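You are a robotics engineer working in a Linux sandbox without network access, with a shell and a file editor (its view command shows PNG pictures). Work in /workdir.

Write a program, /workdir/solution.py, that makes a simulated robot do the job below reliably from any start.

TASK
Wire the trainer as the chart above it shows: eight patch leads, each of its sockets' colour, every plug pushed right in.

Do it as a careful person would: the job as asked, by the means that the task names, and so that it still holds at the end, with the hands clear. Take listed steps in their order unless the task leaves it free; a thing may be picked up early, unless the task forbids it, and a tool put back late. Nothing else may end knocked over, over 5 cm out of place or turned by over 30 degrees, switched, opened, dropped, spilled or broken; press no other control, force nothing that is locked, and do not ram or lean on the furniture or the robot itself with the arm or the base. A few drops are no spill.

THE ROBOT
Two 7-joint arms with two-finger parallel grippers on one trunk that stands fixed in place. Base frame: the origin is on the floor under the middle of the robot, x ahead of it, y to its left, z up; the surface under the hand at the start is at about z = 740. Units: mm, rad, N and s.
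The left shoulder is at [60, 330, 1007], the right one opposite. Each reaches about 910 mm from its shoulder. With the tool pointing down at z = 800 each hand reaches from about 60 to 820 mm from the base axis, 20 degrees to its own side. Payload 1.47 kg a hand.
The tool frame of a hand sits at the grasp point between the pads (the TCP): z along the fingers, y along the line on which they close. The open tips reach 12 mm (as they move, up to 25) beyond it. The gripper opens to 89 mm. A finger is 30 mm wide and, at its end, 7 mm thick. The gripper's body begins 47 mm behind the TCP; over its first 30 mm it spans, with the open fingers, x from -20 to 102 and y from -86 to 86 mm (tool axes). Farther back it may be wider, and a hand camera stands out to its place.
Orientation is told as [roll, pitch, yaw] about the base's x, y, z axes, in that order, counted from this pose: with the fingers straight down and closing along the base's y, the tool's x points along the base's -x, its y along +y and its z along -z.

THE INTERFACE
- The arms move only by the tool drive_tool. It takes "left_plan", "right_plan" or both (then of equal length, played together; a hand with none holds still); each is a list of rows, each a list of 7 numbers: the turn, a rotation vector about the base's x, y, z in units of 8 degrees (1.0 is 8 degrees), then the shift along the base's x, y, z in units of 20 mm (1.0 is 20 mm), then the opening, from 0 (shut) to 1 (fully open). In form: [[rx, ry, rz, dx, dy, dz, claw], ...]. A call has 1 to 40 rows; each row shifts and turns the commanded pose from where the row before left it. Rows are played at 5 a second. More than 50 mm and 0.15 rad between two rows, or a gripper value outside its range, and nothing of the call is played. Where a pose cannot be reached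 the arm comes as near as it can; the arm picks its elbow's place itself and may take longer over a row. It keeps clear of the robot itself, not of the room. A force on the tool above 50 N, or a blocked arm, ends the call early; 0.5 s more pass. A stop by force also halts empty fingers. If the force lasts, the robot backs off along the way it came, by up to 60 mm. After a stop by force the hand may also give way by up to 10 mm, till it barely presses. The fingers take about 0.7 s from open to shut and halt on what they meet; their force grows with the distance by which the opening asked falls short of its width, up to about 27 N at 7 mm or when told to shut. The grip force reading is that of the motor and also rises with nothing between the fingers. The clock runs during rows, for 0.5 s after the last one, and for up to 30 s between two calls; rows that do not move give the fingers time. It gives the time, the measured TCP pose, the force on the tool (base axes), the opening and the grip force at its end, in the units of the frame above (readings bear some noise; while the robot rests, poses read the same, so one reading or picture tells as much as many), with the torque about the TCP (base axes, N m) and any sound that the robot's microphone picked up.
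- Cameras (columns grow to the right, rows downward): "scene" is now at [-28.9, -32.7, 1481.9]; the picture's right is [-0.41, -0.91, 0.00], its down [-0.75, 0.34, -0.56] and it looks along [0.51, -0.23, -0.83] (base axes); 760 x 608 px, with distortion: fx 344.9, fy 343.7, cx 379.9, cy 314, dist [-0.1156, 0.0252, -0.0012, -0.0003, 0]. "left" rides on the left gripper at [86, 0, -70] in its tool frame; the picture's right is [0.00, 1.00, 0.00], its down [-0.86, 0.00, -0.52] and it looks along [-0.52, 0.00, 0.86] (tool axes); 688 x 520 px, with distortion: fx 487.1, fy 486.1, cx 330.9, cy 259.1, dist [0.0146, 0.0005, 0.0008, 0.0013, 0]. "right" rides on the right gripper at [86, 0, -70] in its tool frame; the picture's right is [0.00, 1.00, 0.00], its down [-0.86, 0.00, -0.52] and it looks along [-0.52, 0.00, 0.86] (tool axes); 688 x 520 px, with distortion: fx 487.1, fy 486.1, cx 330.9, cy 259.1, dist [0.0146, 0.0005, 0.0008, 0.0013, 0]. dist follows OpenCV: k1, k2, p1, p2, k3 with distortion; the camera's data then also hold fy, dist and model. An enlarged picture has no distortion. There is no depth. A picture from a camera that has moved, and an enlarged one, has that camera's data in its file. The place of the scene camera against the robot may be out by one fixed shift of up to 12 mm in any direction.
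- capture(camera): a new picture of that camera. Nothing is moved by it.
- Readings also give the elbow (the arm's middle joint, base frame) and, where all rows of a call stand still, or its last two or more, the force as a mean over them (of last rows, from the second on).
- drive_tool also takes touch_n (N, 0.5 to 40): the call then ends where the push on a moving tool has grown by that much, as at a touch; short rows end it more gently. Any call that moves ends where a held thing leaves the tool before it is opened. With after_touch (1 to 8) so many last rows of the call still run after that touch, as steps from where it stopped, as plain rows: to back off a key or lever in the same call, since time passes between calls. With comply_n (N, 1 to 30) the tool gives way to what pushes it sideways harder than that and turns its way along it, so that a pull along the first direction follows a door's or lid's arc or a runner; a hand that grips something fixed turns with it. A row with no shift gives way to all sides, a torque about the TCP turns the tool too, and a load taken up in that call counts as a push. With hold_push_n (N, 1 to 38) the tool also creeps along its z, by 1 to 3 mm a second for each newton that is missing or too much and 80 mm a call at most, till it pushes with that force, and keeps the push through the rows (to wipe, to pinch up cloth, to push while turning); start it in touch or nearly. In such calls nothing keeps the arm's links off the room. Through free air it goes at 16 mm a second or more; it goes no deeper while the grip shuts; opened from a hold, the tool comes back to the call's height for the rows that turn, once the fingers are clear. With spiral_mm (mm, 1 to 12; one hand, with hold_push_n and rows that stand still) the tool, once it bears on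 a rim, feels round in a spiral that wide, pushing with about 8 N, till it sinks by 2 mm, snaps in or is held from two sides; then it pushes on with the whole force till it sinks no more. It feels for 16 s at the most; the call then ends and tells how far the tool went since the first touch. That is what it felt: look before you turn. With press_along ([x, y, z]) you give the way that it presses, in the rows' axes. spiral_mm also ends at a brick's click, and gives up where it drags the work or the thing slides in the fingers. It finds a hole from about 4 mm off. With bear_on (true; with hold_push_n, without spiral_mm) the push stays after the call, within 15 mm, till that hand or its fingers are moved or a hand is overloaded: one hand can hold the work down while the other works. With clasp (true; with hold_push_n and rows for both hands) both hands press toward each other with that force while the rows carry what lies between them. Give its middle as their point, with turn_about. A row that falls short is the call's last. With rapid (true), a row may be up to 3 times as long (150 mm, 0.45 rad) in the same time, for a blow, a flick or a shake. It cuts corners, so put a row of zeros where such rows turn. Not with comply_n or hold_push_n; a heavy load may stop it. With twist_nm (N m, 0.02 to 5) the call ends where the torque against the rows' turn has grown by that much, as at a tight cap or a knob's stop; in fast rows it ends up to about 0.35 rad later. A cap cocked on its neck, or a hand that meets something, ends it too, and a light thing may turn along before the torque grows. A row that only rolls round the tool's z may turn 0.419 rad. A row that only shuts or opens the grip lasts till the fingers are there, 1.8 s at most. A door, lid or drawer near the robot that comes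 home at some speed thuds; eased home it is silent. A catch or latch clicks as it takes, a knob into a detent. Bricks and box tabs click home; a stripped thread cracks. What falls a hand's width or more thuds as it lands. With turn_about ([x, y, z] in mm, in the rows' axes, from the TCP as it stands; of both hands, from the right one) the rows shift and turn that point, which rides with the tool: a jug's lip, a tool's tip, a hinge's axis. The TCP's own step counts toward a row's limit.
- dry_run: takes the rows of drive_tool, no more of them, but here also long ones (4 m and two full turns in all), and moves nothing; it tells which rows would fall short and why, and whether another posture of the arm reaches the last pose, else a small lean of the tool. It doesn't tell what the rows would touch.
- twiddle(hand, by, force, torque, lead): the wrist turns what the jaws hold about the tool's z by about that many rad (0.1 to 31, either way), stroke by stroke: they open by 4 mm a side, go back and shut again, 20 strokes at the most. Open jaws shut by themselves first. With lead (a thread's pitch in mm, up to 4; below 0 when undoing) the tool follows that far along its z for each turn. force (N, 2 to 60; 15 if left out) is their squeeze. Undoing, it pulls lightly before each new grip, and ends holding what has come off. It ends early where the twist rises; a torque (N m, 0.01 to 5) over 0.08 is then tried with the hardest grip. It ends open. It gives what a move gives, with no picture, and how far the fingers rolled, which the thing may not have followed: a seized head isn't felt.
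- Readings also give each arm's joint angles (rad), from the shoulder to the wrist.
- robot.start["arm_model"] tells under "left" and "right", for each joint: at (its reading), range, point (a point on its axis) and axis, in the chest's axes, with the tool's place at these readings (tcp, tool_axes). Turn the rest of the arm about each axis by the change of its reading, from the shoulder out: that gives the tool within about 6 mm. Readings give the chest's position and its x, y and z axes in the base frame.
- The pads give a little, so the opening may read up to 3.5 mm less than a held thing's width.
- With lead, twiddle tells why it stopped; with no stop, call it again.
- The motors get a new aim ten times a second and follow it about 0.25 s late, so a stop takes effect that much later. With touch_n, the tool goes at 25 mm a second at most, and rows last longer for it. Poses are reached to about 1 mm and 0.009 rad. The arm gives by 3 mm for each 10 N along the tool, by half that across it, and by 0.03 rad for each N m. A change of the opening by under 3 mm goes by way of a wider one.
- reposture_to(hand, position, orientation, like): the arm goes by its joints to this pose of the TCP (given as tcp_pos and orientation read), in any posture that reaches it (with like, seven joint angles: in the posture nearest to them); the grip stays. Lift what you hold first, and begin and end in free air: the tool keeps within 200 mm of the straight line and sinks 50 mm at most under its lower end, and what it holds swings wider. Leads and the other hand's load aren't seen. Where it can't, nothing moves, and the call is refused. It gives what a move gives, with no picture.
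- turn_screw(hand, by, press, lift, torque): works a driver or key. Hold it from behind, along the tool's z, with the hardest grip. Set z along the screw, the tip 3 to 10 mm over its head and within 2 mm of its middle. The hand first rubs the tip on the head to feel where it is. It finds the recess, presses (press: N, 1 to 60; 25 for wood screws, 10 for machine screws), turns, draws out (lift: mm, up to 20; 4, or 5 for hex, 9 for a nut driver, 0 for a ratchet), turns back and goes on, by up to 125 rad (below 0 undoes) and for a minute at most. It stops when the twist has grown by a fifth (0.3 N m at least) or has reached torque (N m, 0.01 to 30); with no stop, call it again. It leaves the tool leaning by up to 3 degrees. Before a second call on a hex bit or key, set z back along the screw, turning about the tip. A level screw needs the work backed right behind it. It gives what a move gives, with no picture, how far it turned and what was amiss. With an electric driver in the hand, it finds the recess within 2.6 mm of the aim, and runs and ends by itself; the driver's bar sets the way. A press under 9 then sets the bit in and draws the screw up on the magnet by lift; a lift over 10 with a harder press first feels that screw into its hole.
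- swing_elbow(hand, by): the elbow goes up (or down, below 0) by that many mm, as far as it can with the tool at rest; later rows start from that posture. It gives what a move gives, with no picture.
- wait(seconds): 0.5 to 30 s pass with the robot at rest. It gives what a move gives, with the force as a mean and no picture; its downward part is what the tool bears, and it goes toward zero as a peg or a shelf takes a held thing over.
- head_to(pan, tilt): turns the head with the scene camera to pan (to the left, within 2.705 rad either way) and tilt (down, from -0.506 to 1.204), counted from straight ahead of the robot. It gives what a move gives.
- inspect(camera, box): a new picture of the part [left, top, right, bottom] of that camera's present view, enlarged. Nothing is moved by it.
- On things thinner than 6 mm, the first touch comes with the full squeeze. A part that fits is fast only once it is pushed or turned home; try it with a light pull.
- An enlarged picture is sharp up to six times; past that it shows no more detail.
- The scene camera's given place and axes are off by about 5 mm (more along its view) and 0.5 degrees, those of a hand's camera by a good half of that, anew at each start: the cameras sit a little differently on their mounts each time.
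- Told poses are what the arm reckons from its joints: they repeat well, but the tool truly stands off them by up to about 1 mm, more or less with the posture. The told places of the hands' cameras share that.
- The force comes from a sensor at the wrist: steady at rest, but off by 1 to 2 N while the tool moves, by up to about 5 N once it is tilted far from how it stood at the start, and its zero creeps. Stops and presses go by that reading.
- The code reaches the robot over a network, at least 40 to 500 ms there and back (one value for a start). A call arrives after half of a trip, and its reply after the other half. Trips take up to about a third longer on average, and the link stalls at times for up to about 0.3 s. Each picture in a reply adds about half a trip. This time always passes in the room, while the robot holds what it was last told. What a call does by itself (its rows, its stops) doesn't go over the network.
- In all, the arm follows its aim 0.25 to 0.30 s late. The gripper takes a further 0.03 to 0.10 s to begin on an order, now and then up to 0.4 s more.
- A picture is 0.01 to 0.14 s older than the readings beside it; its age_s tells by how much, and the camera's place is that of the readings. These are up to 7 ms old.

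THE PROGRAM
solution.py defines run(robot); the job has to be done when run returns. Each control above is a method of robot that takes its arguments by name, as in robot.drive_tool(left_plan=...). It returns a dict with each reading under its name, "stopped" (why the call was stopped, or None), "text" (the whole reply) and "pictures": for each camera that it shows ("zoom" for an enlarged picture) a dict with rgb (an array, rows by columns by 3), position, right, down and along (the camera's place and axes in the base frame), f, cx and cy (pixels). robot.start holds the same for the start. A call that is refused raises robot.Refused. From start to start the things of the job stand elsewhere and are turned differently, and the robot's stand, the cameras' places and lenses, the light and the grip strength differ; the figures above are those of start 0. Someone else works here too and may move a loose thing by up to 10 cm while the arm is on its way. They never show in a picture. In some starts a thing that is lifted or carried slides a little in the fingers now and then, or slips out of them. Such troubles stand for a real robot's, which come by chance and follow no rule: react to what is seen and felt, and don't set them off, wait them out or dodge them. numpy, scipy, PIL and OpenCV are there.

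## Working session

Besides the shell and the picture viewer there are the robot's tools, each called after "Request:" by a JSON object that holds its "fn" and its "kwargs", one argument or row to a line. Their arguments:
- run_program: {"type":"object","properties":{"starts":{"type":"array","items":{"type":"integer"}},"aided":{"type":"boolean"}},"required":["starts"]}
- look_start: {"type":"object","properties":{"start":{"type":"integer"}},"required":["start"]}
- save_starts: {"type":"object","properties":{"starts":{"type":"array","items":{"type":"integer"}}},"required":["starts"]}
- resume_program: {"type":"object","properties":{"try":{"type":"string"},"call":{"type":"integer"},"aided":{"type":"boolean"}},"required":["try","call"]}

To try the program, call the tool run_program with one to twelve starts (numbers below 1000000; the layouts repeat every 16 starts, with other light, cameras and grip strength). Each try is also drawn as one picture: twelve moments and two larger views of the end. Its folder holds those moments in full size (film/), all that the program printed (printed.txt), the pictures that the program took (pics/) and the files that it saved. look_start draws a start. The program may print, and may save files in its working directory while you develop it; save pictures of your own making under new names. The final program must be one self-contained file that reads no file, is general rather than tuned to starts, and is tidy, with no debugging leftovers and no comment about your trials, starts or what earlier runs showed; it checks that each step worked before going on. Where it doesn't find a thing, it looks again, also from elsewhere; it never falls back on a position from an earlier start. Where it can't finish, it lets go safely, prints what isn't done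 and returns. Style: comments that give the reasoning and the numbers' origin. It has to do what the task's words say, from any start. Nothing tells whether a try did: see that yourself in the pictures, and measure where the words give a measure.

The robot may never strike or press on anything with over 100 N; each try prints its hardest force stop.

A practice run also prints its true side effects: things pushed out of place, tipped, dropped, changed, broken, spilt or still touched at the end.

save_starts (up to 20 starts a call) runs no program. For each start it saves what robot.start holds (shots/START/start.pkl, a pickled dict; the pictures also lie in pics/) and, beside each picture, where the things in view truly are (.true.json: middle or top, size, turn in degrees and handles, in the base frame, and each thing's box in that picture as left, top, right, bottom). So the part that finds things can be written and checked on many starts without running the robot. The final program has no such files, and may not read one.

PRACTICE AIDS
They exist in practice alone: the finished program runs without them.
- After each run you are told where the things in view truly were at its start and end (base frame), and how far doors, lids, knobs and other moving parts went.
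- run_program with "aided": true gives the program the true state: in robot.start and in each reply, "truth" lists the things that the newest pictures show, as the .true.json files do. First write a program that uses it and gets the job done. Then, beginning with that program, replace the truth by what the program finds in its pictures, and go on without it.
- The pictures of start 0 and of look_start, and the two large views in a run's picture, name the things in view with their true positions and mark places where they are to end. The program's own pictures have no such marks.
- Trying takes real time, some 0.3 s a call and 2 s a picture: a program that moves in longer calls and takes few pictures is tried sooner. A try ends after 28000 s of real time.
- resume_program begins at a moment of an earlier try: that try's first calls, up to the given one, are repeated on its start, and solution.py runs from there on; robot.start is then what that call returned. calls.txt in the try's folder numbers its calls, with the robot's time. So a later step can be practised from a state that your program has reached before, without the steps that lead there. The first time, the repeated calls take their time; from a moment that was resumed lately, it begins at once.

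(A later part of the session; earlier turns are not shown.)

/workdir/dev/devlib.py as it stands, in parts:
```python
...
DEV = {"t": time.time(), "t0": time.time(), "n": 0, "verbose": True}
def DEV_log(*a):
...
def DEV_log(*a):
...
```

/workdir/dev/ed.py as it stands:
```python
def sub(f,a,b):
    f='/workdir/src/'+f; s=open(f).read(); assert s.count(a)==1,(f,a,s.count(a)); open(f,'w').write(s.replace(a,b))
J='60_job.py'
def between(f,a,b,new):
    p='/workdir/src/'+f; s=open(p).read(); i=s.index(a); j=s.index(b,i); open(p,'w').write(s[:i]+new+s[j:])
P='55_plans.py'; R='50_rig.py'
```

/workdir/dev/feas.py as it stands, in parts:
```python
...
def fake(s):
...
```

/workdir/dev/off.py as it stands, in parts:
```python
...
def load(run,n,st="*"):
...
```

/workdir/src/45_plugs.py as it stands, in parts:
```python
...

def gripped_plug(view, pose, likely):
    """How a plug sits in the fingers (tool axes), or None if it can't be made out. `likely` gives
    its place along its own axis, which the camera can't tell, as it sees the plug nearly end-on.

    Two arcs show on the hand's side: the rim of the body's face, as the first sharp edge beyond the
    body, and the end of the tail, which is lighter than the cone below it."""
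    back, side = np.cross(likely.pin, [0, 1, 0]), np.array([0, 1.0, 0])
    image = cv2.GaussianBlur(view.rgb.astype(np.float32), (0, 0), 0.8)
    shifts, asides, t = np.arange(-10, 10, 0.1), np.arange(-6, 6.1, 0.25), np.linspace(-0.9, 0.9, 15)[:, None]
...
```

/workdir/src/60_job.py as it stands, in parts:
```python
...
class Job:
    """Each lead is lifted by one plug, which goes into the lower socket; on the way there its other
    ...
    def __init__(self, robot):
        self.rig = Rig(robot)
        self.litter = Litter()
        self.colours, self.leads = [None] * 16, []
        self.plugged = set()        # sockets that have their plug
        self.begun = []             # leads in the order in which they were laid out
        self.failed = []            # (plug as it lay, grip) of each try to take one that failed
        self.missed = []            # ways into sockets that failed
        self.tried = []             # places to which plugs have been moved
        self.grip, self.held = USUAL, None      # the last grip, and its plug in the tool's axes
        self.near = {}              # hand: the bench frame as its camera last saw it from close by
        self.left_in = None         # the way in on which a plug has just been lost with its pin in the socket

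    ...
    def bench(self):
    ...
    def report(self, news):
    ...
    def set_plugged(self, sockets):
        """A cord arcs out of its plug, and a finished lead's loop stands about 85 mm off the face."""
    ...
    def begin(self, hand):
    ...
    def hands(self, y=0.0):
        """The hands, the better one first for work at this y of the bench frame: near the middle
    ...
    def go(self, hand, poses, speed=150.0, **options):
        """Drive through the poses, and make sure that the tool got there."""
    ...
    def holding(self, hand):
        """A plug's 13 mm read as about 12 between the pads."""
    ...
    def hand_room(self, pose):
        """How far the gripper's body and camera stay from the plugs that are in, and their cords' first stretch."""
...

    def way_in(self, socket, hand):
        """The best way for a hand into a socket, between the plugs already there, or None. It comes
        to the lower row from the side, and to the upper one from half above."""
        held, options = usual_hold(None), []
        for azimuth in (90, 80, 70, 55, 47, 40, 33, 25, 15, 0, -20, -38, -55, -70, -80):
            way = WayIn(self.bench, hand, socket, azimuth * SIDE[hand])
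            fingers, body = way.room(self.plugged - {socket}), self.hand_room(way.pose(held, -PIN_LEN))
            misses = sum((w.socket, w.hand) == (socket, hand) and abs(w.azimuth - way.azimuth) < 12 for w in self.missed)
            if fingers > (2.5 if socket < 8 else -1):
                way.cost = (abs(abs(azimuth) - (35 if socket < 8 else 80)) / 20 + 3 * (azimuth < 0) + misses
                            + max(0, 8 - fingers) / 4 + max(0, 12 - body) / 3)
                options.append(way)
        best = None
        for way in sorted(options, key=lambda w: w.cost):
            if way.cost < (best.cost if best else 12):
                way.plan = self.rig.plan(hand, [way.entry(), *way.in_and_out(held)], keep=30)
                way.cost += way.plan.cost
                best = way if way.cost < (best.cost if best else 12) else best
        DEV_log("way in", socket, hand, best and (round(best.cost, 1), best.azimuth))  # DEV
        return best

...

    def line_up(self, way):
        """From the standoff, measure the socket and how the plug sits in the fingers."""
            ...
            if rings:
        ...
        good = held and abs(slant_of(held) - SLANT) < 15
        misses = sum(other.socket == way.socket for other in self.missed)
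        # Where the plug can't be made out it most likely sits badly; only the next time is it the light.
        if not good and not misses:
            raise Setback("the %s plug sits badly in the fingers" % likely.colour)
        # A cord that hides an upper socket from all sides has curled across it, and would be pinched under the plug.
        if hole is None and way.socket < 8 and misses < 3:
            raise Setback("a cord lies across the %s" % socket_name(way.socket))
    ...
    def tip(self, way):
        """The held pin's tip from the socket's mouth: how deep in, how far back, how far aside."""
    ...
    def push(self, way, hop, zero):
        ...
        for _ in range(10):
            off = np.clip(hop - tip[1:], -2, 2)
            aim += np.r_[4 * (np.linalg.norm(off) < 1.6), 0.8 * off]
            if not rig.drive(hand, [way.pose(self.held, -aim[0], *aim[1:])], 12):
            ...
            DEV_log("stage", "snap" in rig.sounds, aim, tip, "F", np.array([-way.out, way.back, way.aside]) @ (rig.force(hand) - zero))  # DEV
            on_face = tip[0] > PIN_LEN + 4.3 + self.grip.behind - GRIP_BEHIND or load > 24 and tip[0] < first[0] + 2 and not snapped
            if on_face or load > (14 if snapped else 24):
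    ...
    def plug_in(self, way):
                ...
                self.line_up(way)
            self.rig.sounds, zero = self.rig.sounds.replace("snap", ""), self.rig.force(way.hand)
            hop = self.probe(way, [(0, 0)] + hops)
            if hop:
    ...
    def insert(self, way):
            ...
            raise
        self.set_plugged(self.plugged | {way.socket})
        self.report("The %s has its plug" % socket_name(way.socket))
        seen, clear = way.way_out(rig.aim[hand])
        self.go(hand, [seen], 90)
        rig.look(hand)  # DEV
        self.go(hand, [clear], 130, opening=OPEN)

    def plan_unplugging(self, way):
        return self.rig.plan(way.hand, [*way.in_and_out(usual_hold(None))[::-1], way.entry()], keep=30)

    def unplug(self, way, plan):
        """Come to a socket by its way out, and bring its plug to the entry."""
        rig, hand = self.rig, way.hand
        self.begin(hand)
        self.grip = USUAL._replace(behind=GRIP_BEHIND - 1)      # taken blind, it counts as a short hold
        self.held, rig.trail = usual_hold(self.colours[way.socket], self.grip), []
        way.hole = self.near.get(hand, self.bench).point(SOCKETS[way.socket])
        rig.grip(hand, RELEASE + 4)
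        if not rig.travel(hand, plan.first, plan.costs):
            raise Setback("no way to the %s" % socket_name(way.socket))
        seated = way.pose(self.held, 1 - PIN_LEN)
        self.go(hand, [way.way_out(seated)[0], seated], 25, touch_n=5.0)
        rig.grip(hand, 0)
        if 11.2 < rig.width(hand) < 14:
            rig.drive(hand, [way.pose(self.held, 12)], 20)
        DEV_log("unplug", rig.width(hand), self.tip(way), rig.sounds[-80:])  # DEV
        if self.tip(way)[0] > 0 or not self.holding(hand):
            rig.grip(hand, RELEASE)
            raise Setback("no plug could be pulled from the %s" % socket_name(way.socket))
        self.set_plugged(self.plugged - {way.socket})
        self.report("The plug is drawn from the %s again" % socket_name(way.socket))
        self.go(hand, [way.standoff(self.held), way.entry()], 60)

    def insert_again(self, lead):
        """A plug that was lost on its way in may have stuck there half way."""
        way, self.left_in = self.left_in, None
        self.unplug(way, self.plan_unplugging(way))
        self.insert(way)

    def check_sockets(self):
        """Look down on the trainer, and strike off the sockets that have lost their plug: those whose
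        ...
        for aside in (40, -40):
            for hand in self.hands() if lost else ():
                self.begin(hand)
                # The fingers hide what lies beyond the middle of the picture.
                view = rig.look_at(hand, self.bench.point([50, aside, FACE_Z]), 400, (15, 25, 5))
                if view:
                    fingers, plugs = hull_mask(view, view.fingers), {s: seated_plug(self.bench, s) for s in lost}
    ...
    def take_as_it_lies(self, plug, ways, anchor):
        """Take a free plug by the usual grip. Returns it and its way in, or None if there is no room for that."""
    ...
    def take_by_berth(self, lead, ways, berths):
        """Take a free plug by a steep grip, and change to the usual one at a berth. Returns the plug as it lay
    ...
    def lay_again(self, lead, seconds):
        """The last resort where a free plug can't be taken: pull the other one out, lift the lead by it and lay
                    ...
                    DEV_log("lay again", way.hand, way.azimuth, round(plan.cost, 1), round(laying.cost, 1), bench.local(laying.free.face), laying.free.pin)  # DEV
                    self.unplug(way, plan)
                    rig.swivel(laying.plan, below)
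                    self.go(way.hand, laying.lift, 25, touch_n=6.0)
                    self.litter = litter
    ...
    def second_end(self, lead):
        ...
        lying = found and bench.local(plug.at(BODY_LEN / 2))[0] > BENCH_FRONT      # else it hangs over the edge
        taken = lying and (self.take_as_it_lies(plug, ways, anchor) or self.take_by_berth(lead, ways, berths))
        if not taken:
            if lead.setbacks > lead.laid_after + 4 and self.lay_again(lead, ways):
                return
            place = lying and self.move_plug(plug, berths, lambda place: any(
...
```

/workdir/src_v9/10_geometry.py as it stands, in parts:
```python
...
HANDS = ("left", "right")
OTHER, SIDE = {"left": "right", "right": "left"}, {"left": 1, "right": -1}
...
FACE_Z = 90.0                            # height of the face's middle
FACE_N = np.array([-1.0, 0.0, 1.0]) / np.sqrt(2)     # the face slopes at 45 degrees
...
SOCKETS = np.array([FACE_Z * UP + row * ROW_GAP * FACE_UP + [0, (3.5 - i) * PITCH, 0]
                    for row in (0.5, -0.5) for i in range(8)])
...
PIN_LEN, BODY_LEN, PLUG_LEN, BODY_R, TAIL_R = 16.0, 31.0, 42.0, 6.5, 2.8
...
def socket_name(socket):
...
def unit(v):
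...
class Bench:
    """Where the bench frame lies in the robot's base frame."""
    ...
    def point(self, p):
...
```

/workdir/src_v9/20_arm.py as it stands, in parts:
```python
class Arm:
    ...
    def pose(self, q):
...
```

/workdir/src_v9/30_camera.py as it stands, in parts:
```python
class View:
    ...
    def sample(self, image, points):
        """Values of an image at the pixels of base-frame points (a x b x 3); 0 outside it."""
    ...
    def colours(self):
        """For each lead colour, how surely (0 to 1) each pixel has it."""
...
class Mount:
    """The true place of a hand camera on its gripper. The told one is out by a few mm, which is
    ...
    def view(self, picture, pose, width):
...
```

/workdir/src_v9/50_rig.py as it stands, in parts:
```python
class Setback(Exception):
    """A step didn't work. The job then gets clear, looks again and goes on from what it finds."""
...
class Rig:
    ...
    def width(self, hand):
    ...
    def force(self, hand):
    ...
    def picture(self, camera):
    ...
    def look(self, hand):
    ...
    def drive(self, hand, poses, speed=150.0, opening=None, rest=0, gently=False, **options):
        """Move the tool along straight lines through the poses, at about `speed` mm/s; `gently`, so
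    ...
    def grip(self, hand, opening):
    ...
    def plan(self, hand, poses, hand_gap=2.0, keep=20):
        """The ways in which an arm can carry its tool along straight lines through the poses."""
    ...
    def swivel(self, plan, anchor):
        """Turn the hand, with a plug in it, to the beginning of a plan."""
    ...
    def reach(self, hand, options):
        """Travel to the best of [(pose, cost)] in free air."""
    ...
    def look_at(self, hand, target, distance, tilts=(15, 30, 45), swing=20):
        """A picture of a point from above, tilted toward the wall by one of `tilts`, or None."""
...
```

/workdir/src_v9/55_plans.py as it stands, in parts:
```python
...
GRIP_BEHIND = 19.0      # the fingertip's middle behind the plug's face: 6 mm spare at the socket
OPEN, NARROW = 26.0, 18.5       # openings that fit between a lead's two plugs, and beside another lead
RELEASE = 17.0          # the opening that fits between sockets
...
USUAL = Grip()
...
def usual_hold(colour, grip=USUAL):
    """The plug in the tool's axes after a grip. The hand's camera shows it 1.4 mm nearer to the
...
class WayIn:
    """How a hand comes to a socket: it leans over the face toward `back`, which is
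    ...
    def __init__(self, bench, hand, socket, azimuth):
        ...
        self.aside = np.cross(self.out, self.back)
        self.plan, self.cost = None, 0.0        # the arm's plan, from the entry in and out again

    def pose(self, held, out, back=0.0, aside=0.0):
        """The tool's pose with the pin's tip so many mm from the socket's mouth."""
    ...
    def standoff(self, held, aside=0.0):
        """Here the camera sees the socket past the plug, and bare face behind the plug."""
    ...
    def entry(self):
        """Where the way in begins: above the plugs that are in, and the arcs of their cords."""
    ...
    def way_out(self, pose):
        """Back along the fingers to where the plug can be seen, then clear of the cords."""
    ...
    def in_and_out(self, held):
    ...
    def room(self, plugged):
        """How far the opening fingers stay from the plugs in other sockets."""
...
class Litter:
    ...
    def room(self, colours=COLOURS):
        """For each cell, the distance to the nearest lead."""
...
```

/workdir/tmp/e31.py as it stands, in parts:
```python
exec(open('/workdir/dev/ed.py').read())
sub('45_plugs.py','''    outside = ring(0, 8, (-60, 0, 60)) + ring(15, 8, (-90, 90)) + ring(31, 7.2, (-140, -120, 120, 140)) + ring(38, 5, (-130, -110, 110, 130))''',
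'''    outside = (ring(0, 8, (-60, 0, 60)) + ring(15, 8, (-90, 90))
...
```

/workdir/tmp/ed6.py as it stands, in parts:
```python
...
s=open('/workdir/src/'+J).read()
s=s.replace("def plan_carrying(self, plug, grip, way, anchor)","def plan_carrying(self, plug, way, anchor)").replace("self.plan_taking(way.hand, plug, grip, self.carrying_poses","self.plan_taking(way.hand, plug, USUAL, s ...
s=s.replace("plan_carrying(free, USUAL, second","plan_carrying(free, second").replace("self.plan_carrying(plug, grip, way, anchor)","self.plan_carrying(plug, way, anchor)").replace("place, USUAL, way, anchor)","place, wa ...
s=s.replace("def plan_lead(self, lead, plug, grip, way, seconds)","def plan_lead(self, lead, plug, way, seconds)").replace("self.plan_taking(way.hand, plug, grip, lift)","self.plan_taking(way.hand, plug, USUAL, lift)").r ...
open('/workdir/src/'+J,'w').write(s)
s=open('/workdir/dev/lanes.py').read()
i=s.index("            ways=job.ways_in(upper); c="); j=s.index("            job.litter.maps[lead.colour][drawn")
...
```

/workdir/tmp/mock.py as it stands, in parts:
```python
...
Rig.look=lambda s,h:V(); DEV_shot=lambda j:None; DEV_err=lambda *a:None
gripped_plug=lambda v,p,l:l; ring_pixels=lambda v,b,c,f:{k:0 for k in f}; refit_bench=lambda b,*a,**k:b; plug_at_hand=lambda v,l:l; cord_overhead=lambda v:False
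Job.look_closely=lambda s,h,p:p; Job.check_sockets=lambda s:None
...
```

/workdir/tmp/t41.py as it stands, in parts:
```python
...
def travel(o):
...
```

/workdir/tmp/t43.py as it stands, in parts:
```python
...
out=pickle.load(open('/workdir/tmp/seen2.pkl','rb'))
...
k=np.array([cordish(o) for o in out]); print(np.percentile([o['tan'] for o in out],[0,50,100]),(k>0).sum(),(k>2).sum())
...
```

```bash
cd /workdir; cat dev/devlib.py; cat build.sh final.sh; ls dev; tail -n 30 dev/e1[0-9].py 2>/dev/null | tail -80
```

```text
import time, pickle
np.set_printoptions(precision=2, suppress=True, linewidth=170)
DEV = {"t": time.time(), "t0": time.time(), "n": 0, "verbose": True}
def DEV_log(*a):
    with open(DEV.get("file", "log.txt"), "a") as f: print(f"[{DEV['n']} {DEV.get('clock', 0):.0f}s {time.time()-DEV['t0']:.0f}r]", *a, file=f)
def DEV_call(rig, name, args, reply):
    DEV["n"] += 1; DEV["name"]=name; t = time.time(); c = rig.now.get("clock", 0)
    if reply.get("pictures"):
        keep = {k: v for k, v in rig.now.items() if k not in ("pictures", "arm_model", "text")}
        keep["pictures"] = {k: {**p, "rgb": cv2.imencode(".jpg", p["rgb"][..., ::-1], [1, 97, cv2.IMWRITE_JPEG_SAMPLING_FACTOR, cv2.IMWRITE_JPEG_SAMPLING_FACTOR_444])[1]} for k, p in reply["pictures"].items()}
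        keep["mounts"] = {h: (m.eye, m.axes) for h, m in getattr(rig, "mounts", {}).items()}
        b = getattr(rig, "bench", None); keep["bench"] = b and (b.origin, b.yaw)
        pickle.dump(keep, open(f"c{DEV['n']:04d}.pkl", "wb"))
    if DEV["verbose"] or reply.get("stopped"):
        h = args.get("hand") or ("left" if "left_plan" in args else "right" if "right_plan" in args else None)
        if h: DEV_log("   ", name, h, f"{c-DEV.get('clock',0):.1f}s {t-DEV['t']:.1f}r", rig.pose(h)[0], "F", rig.force(h), "w", rig.width(h), "q", rig.joints(h), (reply.get("stopped") or "").replace("the force on the tool changed by as much as was asked; the commanded pose now lies on the row's line, as far along as the tool got","TOUCH")[:300],
            [l for l in reply.get("text","").splitlines() if not l.startswith(("left_","right_","chest","head ","clock","truth","stopped"))] or "")
    DEV["t"] = t; DEV["clock"] = c
def DEV_err(rig,hand):
    p,a=rig.pose(hand); q,b=rig.aim[hand]
    with open("err.txt","a") as f: print(DEV['n'],DEV['name'],*(p-q).round(2),round(np.degrees(angle_between(a,b)),2),round(float(np.linalg.norm(rig.force(hand))),1),int(bool(rig.now.get("stopped"))),file=f)
def DEV_shot(job):
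    rig=job.rig
    if "box" not in DEV:
        v=View(rig.picture("scene")); uv=v.project(job.bench.point([[x,y,z] for x,z in ((-260,0),(70,180)) for y in (-330,330)]))
        DEV["box"]=[*np.maximum(uv.min(0),0),*np.minimum(uv.max(0),v.size)]
    rig.zoom(DEV["box"]); DEV_log("shot")
def DEV_truth(job,way):
    if "truth" not in job.rig.robot.start or not DEV.get("truth"): return
    r=job.rig.robot.capture(camera=way.hand); hole=job.bench.point(SOCKETS[way.socket])
    t=[x for x in r.get("truth",[]) if x["name"].endswith("plug") and np.linalg.norm(np.array(x["centre"])-hole)<30]
    DEV_log("truth",way.socket,[(x["centre"],x.get("foot_top_z"),x.get("tilt")) for x in t])
_DEV_next=Job.next_lead
def _DEV_abort(self):
    return None if DEV.get("bugs",0)>2 or time.time()-DEV["t0"]>DEV.get("cap",4600) else _DEV_next(self)
Job.next_lead=_DEV_abort
_DEV_log=DEV_log
def DEV_log(*a):
    if a[0]=="SETBACK" and str(a[1]).startswith("BUG"): DEV["bugs"]=DEV.get("bugs",0)+1
    _DEV_log(*a)
#!/bin/bash
# build.sh [extra files]: dev build with logging
cd /workdir; cat src/*.py dev/devlib.py "$@" > solution.py
#!/bin/bash
cd /workdir; cat src/*.py | grep -v '# DEV' | python -c "import sys; print(sys.stdin.read().rstrip())" > solution.py; python dev/undef.py; grep -c DEV solution.py; wc -l solution.py
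base0.py
ctx.py
devlib.py
e1.py
e10.py
e11.py
e12.py
e13.py
e14.py
e2.py
e3.py
e4.py
e5.py
e6.py
e7.py
e8.py
e9.py
ed.py
feas.py
feas2.py
feas3.py
grips.py
ins.py
kin0.py
landed.py
lanes.py
last.py
lastv.py
lg.sh
mt.py
off.py
orders.py
push.py
pushes.py
pv.py
s2.sh
s3.sh
sum.sh
undef.py

==> dev/e12.py <==
DEV["truth"]=False
_tai=Job.take_as_it_lies; _seen=set()
def _forced(self,plug,ways,anchor):
    DEV["cage"]=(13.4,14.0,15.0)[int(abs(self.bench.origin[0]*7+self.bench.origin[1]*13)+anchor)%3]
    if anchor not in _seen:
        DEV_log("cage",DEV["cage"])
        _seen.add(anchor); return None
    return _tai(self,plug,ways,anchor)
Job.take_as_it_lies=_forced
_nl=Job.next_lead
def _short(self):
    for l in self.leads: l.span=set()
    return None if {2,7}<=self.plugged or DEV["n"]>260 else _nl(self)
Job.next_lead=_short

==> dev/e13.py <==
    _init(self,robot)
    g=np.random.default_rng(int(abs(sum(robot.start["left_tcp_pos"]))*10))
    u=g.permutation(8); DEV["drop"],DEV["again"]=int(u[0]),int(u[1]); DEV["slip"]=int(g.choice([int(u[2]),int(u[3])+8]))
    DEV_log("FORCE plan drop",DEV["drop"],"again",DEV["again"],"slip",DEV["slip"])
Job.__init__=_i
_lu=Job.line_up
def _l(self,way):
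    if way.socket==DEV["drop"]:
        DEV["drop"]=None; DEV_log("FORCE drop")
        self.go(way.hand,[way.standoff(self.held)],80); self.rig.grip(way.hand,24); self.rig.drive(way.hand,[],rest=4); self.rig.grip(way.hand,0)
    return _lu(self,way)
Job.line_up=_l
_fe=Job.feel
def _f(self,way,hop,clear=9.0):
    d=_fe(self,way,hop,clear)
    if way.socket==DEV["slip"] and d>5:
        DEV["slip"]=None; DEV_log("FORCE slip"); self.rig.grip(way.hand,RELEASE); raise Setback("forced slip")
    return d
Job.feel=_f
_se=Job.second_end
def _s(self,lead):
    if lead.upper==DEV["again"]:
        DEV["again"]=None; DEV_log("FORCE again")
        if self.lay_again(lead,self.ways_in(lead.upper)): return
    return _se(self,lead)
Job.second_end=_s
_nl=Job.next_lead
def _short(self):
    return None if time.time()-DEV["t0"]>4200 else _nl(self)
Job.next_lead=_short

==> dev/e14.py <==
        self.go(way.hand,[way.standoff(self.held)],80); self.rig.grip(way.hand,24); self.rig.drive(way.hand,[],rest=4); self.rig.grip(way.hand,0)
    if way.socket==-(DEV["slip"] or 99):
        DEV["slip"]=None; DEV["trail"]=True; DEV_log("FORCE trail"); raise Setback("forced")
    return _lu(self,way)
Job.line_up=_l
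_fe=Job.feel
def _f(self,way,hop,clear=9.0):
    d=_fe(self,way,hop,clear)
    if way.socket==DEV["slip"] and d>5:
        DEV["slip"]=None; DEV_log("FORCE slip"); self.rig.grip(way.hand,RELEASE); raise Setback("forced slip")
    return d
Job.feel=_f
_se=Job.second_end
def _s(self,lead):
    if lead.upper==DEV["again"]:
        DEV["again"]=None; DEV_log("FORCE again")
        if self.lay_again(lead,self.ways_in(lead.upper)): return
    return _se(self,lead)
Job.second_end=_s
_lf=Job.lay_flat
def _g(self,hand,lead):
    if DEV.get("trail") and self.rig.trail: return False
    DEV["trail"]=False
    return _lf(self,hand,lead)
Job.lay_flat=_g
DEV["cap"]=1600
_nl=Job.next_lead
def _short(self):
    return None if {3,5}<=self.plugged else _nl(self)
Job.next_lead=_short
```

```bash
cd /workdir/tmp; cat > t47.py <<'E'
exec(open('/workdir/tmp/t43.py').read().split('ims=[]')[0])
pre=np.array([max([s[2] for s in o['stages'] if not s[0]] or [0]) for o in out]); at=np.array([[s[2] for s in o['stages'] if s[0]][0] for o in out])
hard=np.maximum(pre,at)
print(np.percentile(hard,[50,75,90,95,99]), (hard>13).sum(), (hard>15).sum(), (hard>17).sum())
for i in np.flatnonzero(k>1):
    o=out[i]; print(o['run'],o['st'],o['n'],o['socket'],'k',k[i],'hard',hard[i].round(1),[(int(a),float(round(b,1)),round(c)) for a,b,c in o['stages']])
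E
python t47.py; python t44.py >/dev/null
```

```text
[0.28436363 0.48889521 0.79960124] 19 19
[10.61  12.3   13.86  14.955 17.338] 127 37 11
17 12 121 14 k 35 hard 11.3 [(0, 9.0, 7), (0, 9.6, 7), (0, 11.1, 11), (1, 14.9, 11), (1, 15.0, 17)]
17 12 223 15 k 22 hard 9.6 [(0, 11.7, 5), (0, 13.3, 10), (1, 17.7, 8), (1, 17.9, 18)]
17 3 46 12 k 3 hard 10.7 [(0, 9.8, 7), (0, 11.5, 11), (1, 15.6, 10), (1, 15.8, 17)]
18 36 257 6 k 8 hard 18.0 [(0, 10.1, 7), (0, 11.4, 11), (0, 12.8, 15), (1, 15.2, 18)]
18 36 1024 9 k 33 hard 16.9 [(0, 10.5, 8), (0, 13.1, 12), (1, 15.5, 17)]
18 40 83 13 k 25 hard 8.9 [(0, 9.9, 5), (0, 11.7, 9), (1, 15.5, 8), (1, 16.2, 15)]
18 40 180 15 k 22 hard 9.5 [(0, 10.6, 5), (0, 12.7, 9), (1, 16.9, 8), (1, 17.4, 16)]
18 44 121 14 k 28 hard 11.7 [(0, 10.4, 7), (0, 12.2, 12), (1, 16.3, 11), (1, 16.4, 18)]
18 44 233 15 k 17 hard 11.5 [(0, 9.9, 7), (0, 11.9, 12), (1, 15.4, 11), (1, 15.5, 20)]
19 3 170 12 k 7 hard 27.9 [(0, 10.1, 5), (0, 11.4, 9), (0, 12.2, 13), (0, 13.8, 17), (0, 14.0, 15), (0, 14.0, 15), (0, 14.8, 19), (0, 17.4, 22), (0, 19.0, 25), (0, 16.1, 7), (0, 16.3, 14), (0, 16.5, 19), (0, 16.5, 18), (0, 16.8, 15), (0, 16.9, 15), (0, 16.9, 13), (0, 17.0, 19), (0, 18.0, 24), (0, 16.2, 8), (0, 16.3, 12), (0, 16.4, 17), (0, 16.4, 16), (0, 16.5, 15), (0, 16.3, 15), (0, 16.6, 13), (0, 16.7, 19), (0, 17.8, 24), (1, 19.4, 28)]
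20 50 1056 7 k 9 hard 17.2 [(0, 10.2, 4), (0, 11.6, 11), (0, 14.3, 13), (1, 17.2, 17)]
20 53 666 2 k 10 hard 8.5 [(0, 11.0, 8), (1, 15.2, 8), (1, 16.5, 15)]
20 59 297 15 k 20 hard 11.5 [(0, 7.7, 1), (0, 9.2, 7), (0, 10.5, 11), (1, 14.6, 12), (1, 14.6, 17)]
21 60 314 15 k 24 hard 11.2 [(0, 9.3, 8), (0, 12.2, 8), (1, 14.6, 11), (1, 15.1, 19)]
21 63 124 13 k 30 hard 12.1 [(0, 10.8, 3), (0, 12.3, 7), (0, 15.8, 8), (1, 17.3, 12), (1, 17.4, 18)]
21 63 265 14 k 23 hard 9.8 [(0, 11.0, 5), (0, 12.8, 10), (1, 17.2, 9), (1, 17.3, 17)]
21 63 797 1 k 6 hard 21.6 [(0, 13.2, 2), (0, 15.4, 6), (0, 17.5, 9), (0, 18.8, 16), (1, 20.8, 22), (1, 15.8, 10), (1, 16.8, 17)]
23 108 145 13 k 21 hard 12.6 [(0, 7.9, 1), (0, 9.3, 6), (0, 12.6, 8), (1, 14.7, 13), (1, 14.7, 19)]
23 108 476 14 k 36 hard 10.5 [(0, 10.2, 6), (0, 12.0, 11), (1, 16.2, 10), (1, 16.3, 20)]
```

View /workdir/tmp/a.png

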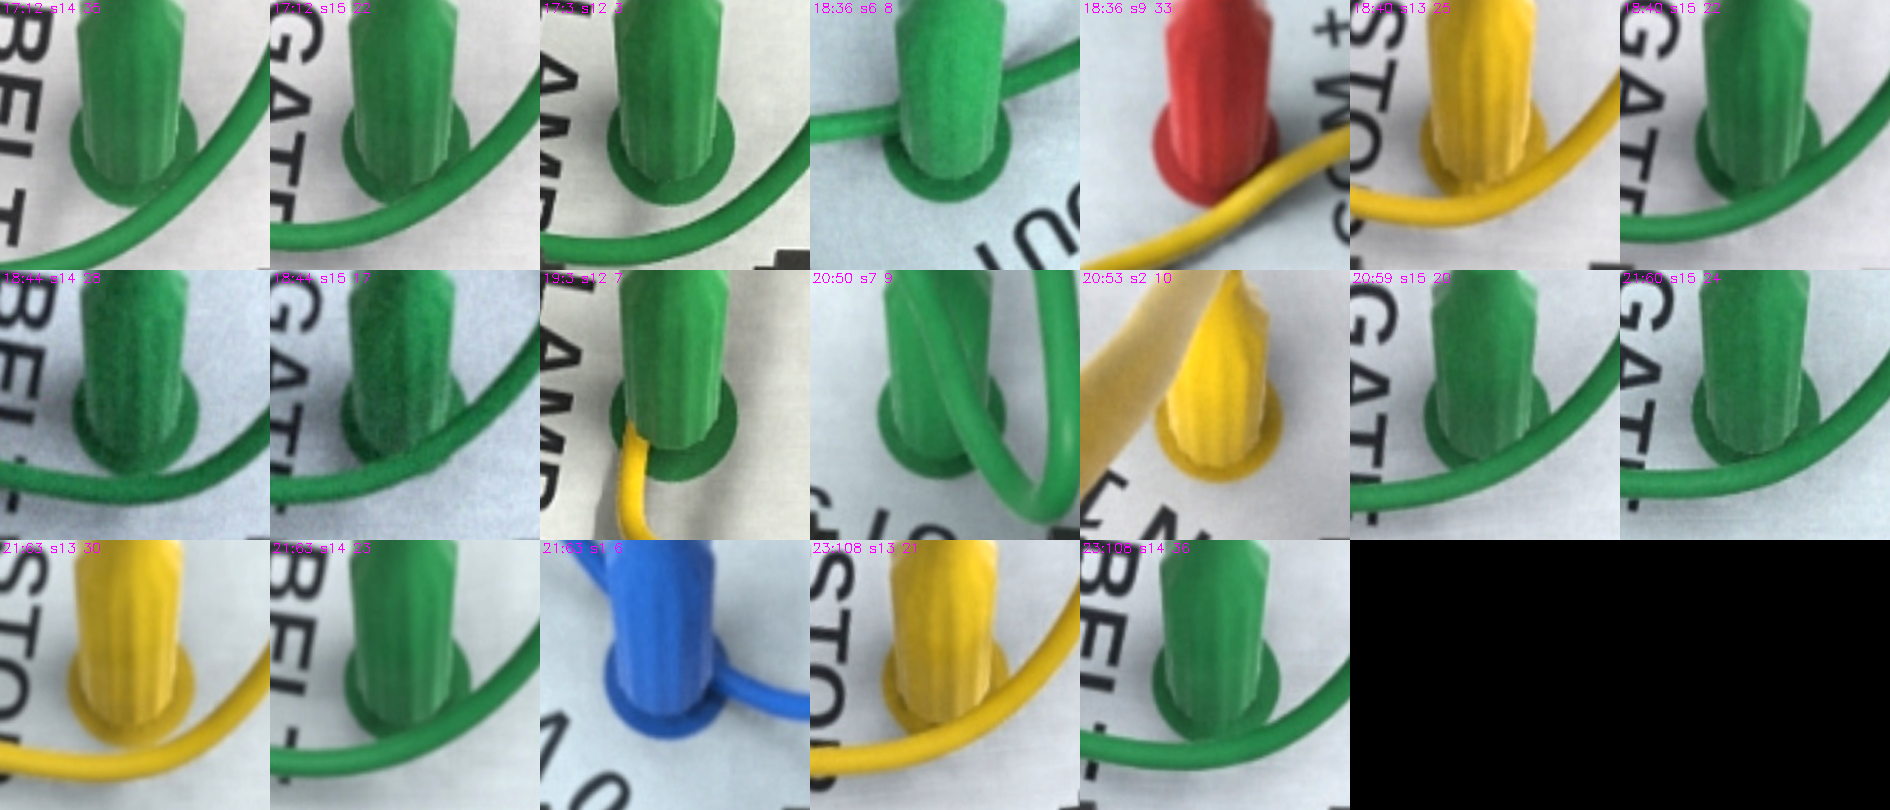

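```bash
cd /workdir; cat > tmp/ed20.py <<'E'
exec(open('/workdir/dev/ed.py').read())
sub('45_plugs.py','''def gripped_plug(view, pose, likely):''','''def cord_at_foot(view, hole, out):
    """Whether a cord runs up to a plug in a socket. It is sought just outside the socket's 18 mm ring,
    in all directions but those that the plug hides."""
    side, angles = unit(np.cross(out, view.eye - hole)), np.radians(np.arange(-115, 116, 3.0))[:, None, None]
    around = hole + np.arange(10.5, 12.1, 0.5)[:, None] * (np.cos(angles) * np.cross(side, out) + np.sin(angles) * side)
    return (view.sample(np.max(list(view.colours().values()), axis=0), around).mean(1) > 0.5).sum() > 2


def gripped_plug(view, pose, likely):''')
sub(P,'''        self.plan, self.cost = None, 0.0        # the arm's plan, from the entry in and out again
''','''        self.plan, self.cost = None, 0.0        # the arm's plan, from the entry in and out again
        self.hardest = 0.0      # the greatest push that the plug took before it snapped in
''')
sub(J,'''            off = np.clip(hop - tip[1:], -2, 2)
''','''            off, loose = np.clip(hop - tip[1:], -2, 2), "snap" not in rig.sounds
''')
sub(J,'''            on_face = tip[0] > PIN_LEN + 4.3''','''            way.hardest = max(way.hardest, load * loose)
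            on_face = tip[0] > PIN_LEN + 4.3''')
sub(J,'''            self.rig.sounds, zero = self.rig.sounds.replace("snap", ""), self.rig.force(way.hand)
''','''            self.rig.sounds, zero, way.hardest = self.rig.sounds.replace("snap", ""), self.rig.force(way.hand), 0.0
''')
sub(J,'''        misses = sum(other.socket == way.socket for other in self.missed)
        # Where the plug can't be made out it most likely sits badly; only the next time is it the light.
        if not good and not misses:''','''        # Where the plug can't be made out it most likely sits badly; only the next time is it the light.
        if not good and not self.misses(way.socket):''')
sub(J,'''way.socket < 8 and misses < 3:''','''way.socket < 8 and self.misses(way.socket) < 3:''')
between(J,'    def way_in(self, socket, hand):','    def line_up(self, way):','''    def misses(self, socket):
        return sum(way.socket == socket for way in self.missed)

    def ways_for(self, hand, socket, every):
        """The best way for a hand into a socket, between the plugs already there, or every way. It best
        comes to the lower row from the side, and to the upper one from half above."""
        held, options, ways = usual_hold(None), [], []
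        for azimuth in (90, 80, 70, 55, 47, 40, 33, 25, 15, 0, -20, -38, -55, -70, -80):
            way = WayIn(self.bench, hand, socket, azimuth * SIDE[hand])
            fingers, body = way.room(self.plugged - {socket}), self.hand_room(way.pose(held, -PIN_LEN))
            misses = sum((w.socket, w.hand) == (socket, hand) and abs(w.azimuth - way.azimuth) < 12 for w in self.missed)
            if fingers > (2.5 if socket < 8 else -1):
                way.cost = (abs(abs(azimuth) - (35 if socket < 8 else 80)) / 20 + 3 * (azimuth < 0) + misses
                            + max(0, 8 - fingers) / 4 + max(0, 12 - body) / 3)
                options.append(way)
        for way in sorted(options, key=lambda w: w.cost):
            limit = ways[0].cost if ways and not every else 12
            if way.cost < limit:
                way.plan = self.rig.plan(hand, [way.entry(), *way.in_and_out(held)], keep=30)
                way.cost += way.plan.cost
                if way.cost < limit:
                    ways = ways + [way] if every else [way]
        DEV_log("way in", socket, hand, [(round(way.cost, 1), way.azimuth) for way in ways])  # DEV
        return ways

    def ways_in(self, socket, every=False):
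        ways = [way for hand in HANDS for way in self.ways_for(hand, socket, every)]
        if not ways:
            raise Setback("neither hand can get at the %s" % socket_name(socket))
        return sorted(ways, key=lambda way: way.cost)

''')
between(J,'''        self.set_plugged(self.plugged | {way.socket})
        self.report("The %s has its plug"''','    def insert_again(self, lead):','''        self.set_plugged(self.plugged | {way.socket})
        seated, (seen, clear) = rig.aim[hand], way.way_out(rig.aim[hand])
        self.go(hand, [seen], 90)
        DEV_log("hardest", round(way.hardest, 1), cord_at_foot(rig.look(hand), way.hole, way.out))  # DEV
        # A plug snaps 1.5 mm before it is home, and so it does on top of a cord, if with half as much force again.
        if way.hardest > 15 and self.misses(way.socket) < 4 and cord_at_foot(rig.look(hand), way.hole, way.out):
            self.missed.append(way)
            self.draw_out(way, seated)
            raise Setback("a cord seemed to be pinched under the plug")
        self.report("The %s has its plug" % socket_name(way.socket))
        self.go(hand, [clear], 130, opening=OPEN)

    def plan_unplugging(self, way):
        return self.rig.plan(way.hand, [*way.in_and_out(usual_hold(None))[::-1], way.entry()], keep=30)

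    def unplug(self, way, plan):
        """Come to a socket by its way out, and bring its plug to the entry."""
        rig, hand = self.rig, way.hand
        self.begin(hand)
        self.grip = USUAL._replace(behind=GRIP_BEHIND - 1)      # taken blind, it counts as a short hold
        self.held, rig.trail = usual_hold(self.colours[way.socket], self.grip), []
        way.hole = self.near.get(hand, self.bench).point(SOCKETS[way.socket])
        rig.grip(hand, RELEASE + 4)
        if not rig.travel(hand, plan.first, plan.costs):
            raise Setback("no way to the %s" % socket_name(way.socket))
        self.draw_out(way, way.pose(self.held, 1 - PIN_LEN))

    def draw_out(self, way, seated):
        """From the way out: take the plug in a socket with the tool at this pose, and bring it to the entry."""
        rig, hand = self.rig, way.hand
        self.go(hand, [way.way_out(seated)[0], seated], 25, touch_n=5.0, opening=RELEASE + 4)
        rig.grip(hand, 0)
        if 11.2 < rig.width(hand) < 14:
            rig.drive(hand, [way.pose(self.held, 12)], 20)
        DEV_log("unplug", rig.width(hand), self.tip(way), rig.sounds[-80:])  # DEV
        if self.tip(way)[0] > 0 or not self.holding(hand):
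            rig.grip(hand, RELEASE)
            raise Setback("no plug could be pulled from the %s" % socket_name(way.socket))
        self.set_plugged(self.plugged - {way.socket})
        self.report("The plug is drawn from the %s again" % socket_name(way.socket))
        self.go(hand, [way.standoff(self.held), way.entry()], 60)

''')
sub(J,'''                    self.unplug(way, plan)
                    rig.swivel(laying.plan, below)
''','''                    # Should this fail, the other means get their turn again, and then another way in.
                    lead.laid_after = lead.setbacks - 3
                    self.missed += [way] * 2
                    self.unplug(way, plan)
                    del self.missed[-2:]
                    rig.swivel(laying.plan, below)
''')
sub(J,'''        taken = lying and (self.take_as_it_lies(plug, ways, anchor) or self.take_by_berth(lead, ways, berths))
''','''        taken = lying and (self.take_as_it_lies(plug, ways, anchor) or self.take_by_berth(lead, ways, berths)
                           # A far-stretched arm may be able to swivel to the socket only from an unusual side.
                           or lead.setbacks and self.take_as_it_lies(plug, self.ways_in(ways[0].socket, True), anchor))
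''')
E
python tmp/ed20.py; grep -n "way_in" src/*.py dev/*.py | head
cd tmp; cat > t48.py <<'E'
exec(open('/workdir/dev/feas.py').read())
DEV["file"]="/dev/null"
import pickle
for s in range(16):
    job=fake(s); job.set_plugged(set(range(16))); rig=job.rig; b=job.bench; res=[]
    rig.travel=lambda hand,goals,costs: res.append(round(costs.min(initial=np.inf),1))
    rig.mounts={h:Mount(rig.now["pictures"][h],rig.pose(h)) for h in HANDS}
    for x,d in ((50,400),(20,340),(50,340),(0,400)):
      for aside in (40,-40):
        for hand in HANDS: rig.look_at(hand,b.point([x,aside,FACE_Z]),d,(15,25,5))
    print(s,np.array(res).reshape(4,4).tolist())
E
time python t48.py
```

```text
0 [[inf, 0.3, inf, 0.2], [inf, 0.1, inf, 0.0], [inf, 0.0, inf, 0.0], [inf, 0.0, inf, 0.0]]
1 [[0.5, 2.7, 0.5, 0.5], [0.0, 3.3, 0.5, 0.0], [0.5, 1.3, 0.5, 0.5], [0.0, 5.3, 1.4, 0.1]]
2 [[0.0, inf, 0.0, inf], [0.0, inf, 0.0, inf], [0.0, inf, 0.0, inf], [0.0, inf, 0.0, inf]]
3 [[2.2, inf, 10.0, inf], [0.5, inf, 1.2, inf], [1.4, inf, 3.9, inf], [0.5, inf, 0.8, inf]]
4 [[0.5, inf, 0.5, 8.4], [0.2, inf, 0.5, 1.2], [0.5, inf, 0.5, 4.5], [0.5, inf, 0.5, 1.2]]
5 [[0.4, inf, 2.1, 0.5], [0.0, inf, 2.1, 0.5], [0.1, inf, 1.3, 0.5], [0.2, inf, 2.1, 0.5]]
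6 [[0.5, inf, 2.3, 0.5], [0.4, 2.3, 1.3, 0.0], [0.5, 5.6, 1.7, 0.1], [0.7, inf, inf, 0.0]]
7 [[0.4, inf, 0.4, 4.4], [0.0, inf, 0.0, 1.0], [0.0, inf, 0.1, 2.9], [0.0, inf, 0.0, 1.2]]
8 [[0.8, inf, 1.6, inf], [0.5, inf, 0.5, inf], [0.6, inf, 1.1, inf], [0.5, inf, 0.5, 6.9]]
9 [[12.0, 11.0, inf, 1.2], [1.2, 1.1, inf, 0.5], [5.2, 4.9, inf, 0.8], [1.0, 3.2, inf, 0.5]]
10 [[0.6, inf, 0.5, inf], [0.5, inf, 0.5, inf], [0.5, inf, 0.5, inf], [0.5, inf, 0.5, inf]]
11 [[4.3, inf, inf, inf], [0.8, inf, 2.2, inf], [2.7, inf, inf, inf], [0.7, inf, 1.9, inf]]
12 [[inf, inf, inf, inf], [4.0, inf, inf, 10.0], [inf, inf, inf, inf], [2.4, inf, inf, 4.5]]
13 [[0.5, inf, 0.5, inf], [0.1, inf, 0.0, inf], [0.5, inf, 0.4, inf], [0.5, inf, 0.2, inf]]
14 [[0.5, 3.0, 2.7, 0.0], [0.1, 1.7, 3.2, 0.0], [0.5, 0.8, 2.3, 0.0], [0.2, inf, inf, 0.0]]
15 [[2.5, inf, inf, inf], [0.5, inf, 1.3, inf], [1.5, inf, 4.5, inf], [0.6, inf, 0.9, inf]]
real	0m37.586s
user	0m37.251s
sys	0m0.120s
```

```bash
cd /workdir; cat > tmp/ed21.py <<'E'
exec(open('/workdir/dev/ed.py').read())
sub(J,'''                    # Should this fail, the other means get their turn again, and then another way in.
                    lead.laid_after = lead.setbacks - 3
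                    self.missed += [way] * 2
                    self.unplug(way, plan)
                    del self.missed[-2:]
''','''                    self.unplug(way, plan)
''')
sub(J,'''            self.missed.append(way)
            self.draw_out(way, seated)
''','''            self.draw_out(way, seated)
''')
sub(J,'''        rig, hand = self.rig, way.hand
        self.go(hand, [way.way_out(seated)[0], seated], 25,''','''        rig, hand = self.rig, way.hand
        self.missed.append(way)
        self.go(hand, [way.way_out(seated)[0], seated], 25,''')
sub(J,'''        self.missed = []            # ways into sockets that failed''','''        self.missed = []            # ways into sockets that failed, or by which a plug had to be drawn out''')
sub(J,'''            if lead.setbacks > lead.laid_after + 4 and self.lay_again(lead, ways):''','''            # The last resort takes turns with the other means, since it may fail the same way each time.
            if lead.setbacks > lead.laid_after + 4 and lead.setbacks % 2 and self.lay_again(lead, ways):''')
sub(J,'''            for hand in self.hands() if lost else ():
                self.begin(hand)
                # The fingers hide what lies beyond the middle of the picture.
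                view = rig.look_at(hand, self.bench.point([50, aside, FACE_Z]), 400, (15, 25, 5))
''','''            # The fingers hide what lies beyond the middle of the picture. The nearer view is for a short reach.
            for hand, (x, distance) in itertools.product(self.hands(), ((50, 400), (20, 340))) if lost else ():
                self.begin(hand)
                view = rig.look_at(hand, self.bench.point([x, aside, FACE_Z]), distance, (15, 25, 5))
''')
E
python tmp/ed21.py
sed -i 's/cord_overhead=lambda v:False/cord_overhead=lambda v:False; cord_at_foot=lambda *a:False/' tmp/mock.py
cat > dev/e15.py <<'E'
# forced "pinch" at the first insertion into two sockets; stops after T5
DEV["pinch"]={13,3,5}
_pi=Job.plug_in
def _p(self,way):
    _pi(self,way)
    DEV["forced"]=way.socket in DEV["pinch"]
    if DEV["forced"]: DEV["pinch"].discard(way.socket); way.hardest=20; DEV_log("FORCE pinch")
Job.plug_in=_p
_cf=cord_at_foot
cord_at_foot=lambda *a: DEV["forced"] or _cf(*a)
DEV["cap"]=1100
_nl=Job.next_lead
def _short(self):
    return None if {3,5}<=self.plugged else _nl(self)
Job.next_lead=_short
E
cd tmp; time python mock.py 4 ../dev/e15.py; grep -E "BUG|Error|FORCE|SETBACK" mock.log
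cat > t49.py <<'E'
exec(open('/workdir/dev/off.py').read())
out=pickle.load(open('/workdir/tmp/seen.pkl','rb'))
for o in out:
  if (o['run'],o['st']) in ((18,'36'),(21,'63'),(19,'3')):
    v,pose,b,s=load(o['run'],o['n'],o['st']); b=Bench(*o['bench']); 
    if cord_at_foot(v,b.point(SOCKETS[o['socket']]),b.way(FACE_N)): print(o['run'],o['st'],o['socket'])
E
python t49.py
```

```text
   0 s  The lower row's socket 4 has its plug.
   0 s  The lower row's socket 5 has its plug.
   0 s  The plug is drawn from the lower row's socket 6 again.
   0 s  Setback: a cord seemed to be pinched under the plug.
   0 s  The lower row's socket 6 has its plug.
   0 s  The plug is drawn from the upper row's socket 4 again.
   0 s  Setback: a cord seemed to be pinched under the plug.
   0 s  The upper row's socket 4 has its plug.
   0 s  The lower row's socket 7 has its plug.
   0 s  The plug is drawn from the upper row's socket 6 again.
   0 s  Setback: a cord seemed to be pinched under the plug.
   0 s  The upper row's socket 6 has its plug.
   0 s  Not done: no plug in the upper row's socket 1, upper row's socket 2, upper row's socket 3, upper row's socket 5, upper row's socket 7, upper row's socket 8, lower row's socket 1, lower row's socket 2, lower row's socket 3, lower row's socket 8.
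[78 0s 14r] FORCE pinch
[83 0s 14r] SETBACK a cord seemed to be pinched under the plug
[140 0s 17r] FORCE pinch
[145 0s 17r] SETBACK a cord seemed to be pinched under the plug
[212 0s 19r] FORCE pinch
[217 0s 19r] SETBACK a cord seemed to be pinched under the plug
18 36 6
18 36 9
19 3 12
21 63 13
21 63 14
21 63 1
real	0m20.734s
user	0m20.413s
sys	0m0.313s
```

```bash
cd /workdir; sed -i 's/DEV\["pinch"\].discard(way.socket); way.hardest=20; DEV_log("FORCE pinch")/DEV["pinch"].discard(way.socket); DEV_log("FORCE pinch, real",way.hardest); way.hardest=20/' dev/e15.py; ./build.sh dev/e15.py
```

```text
(no output)
```

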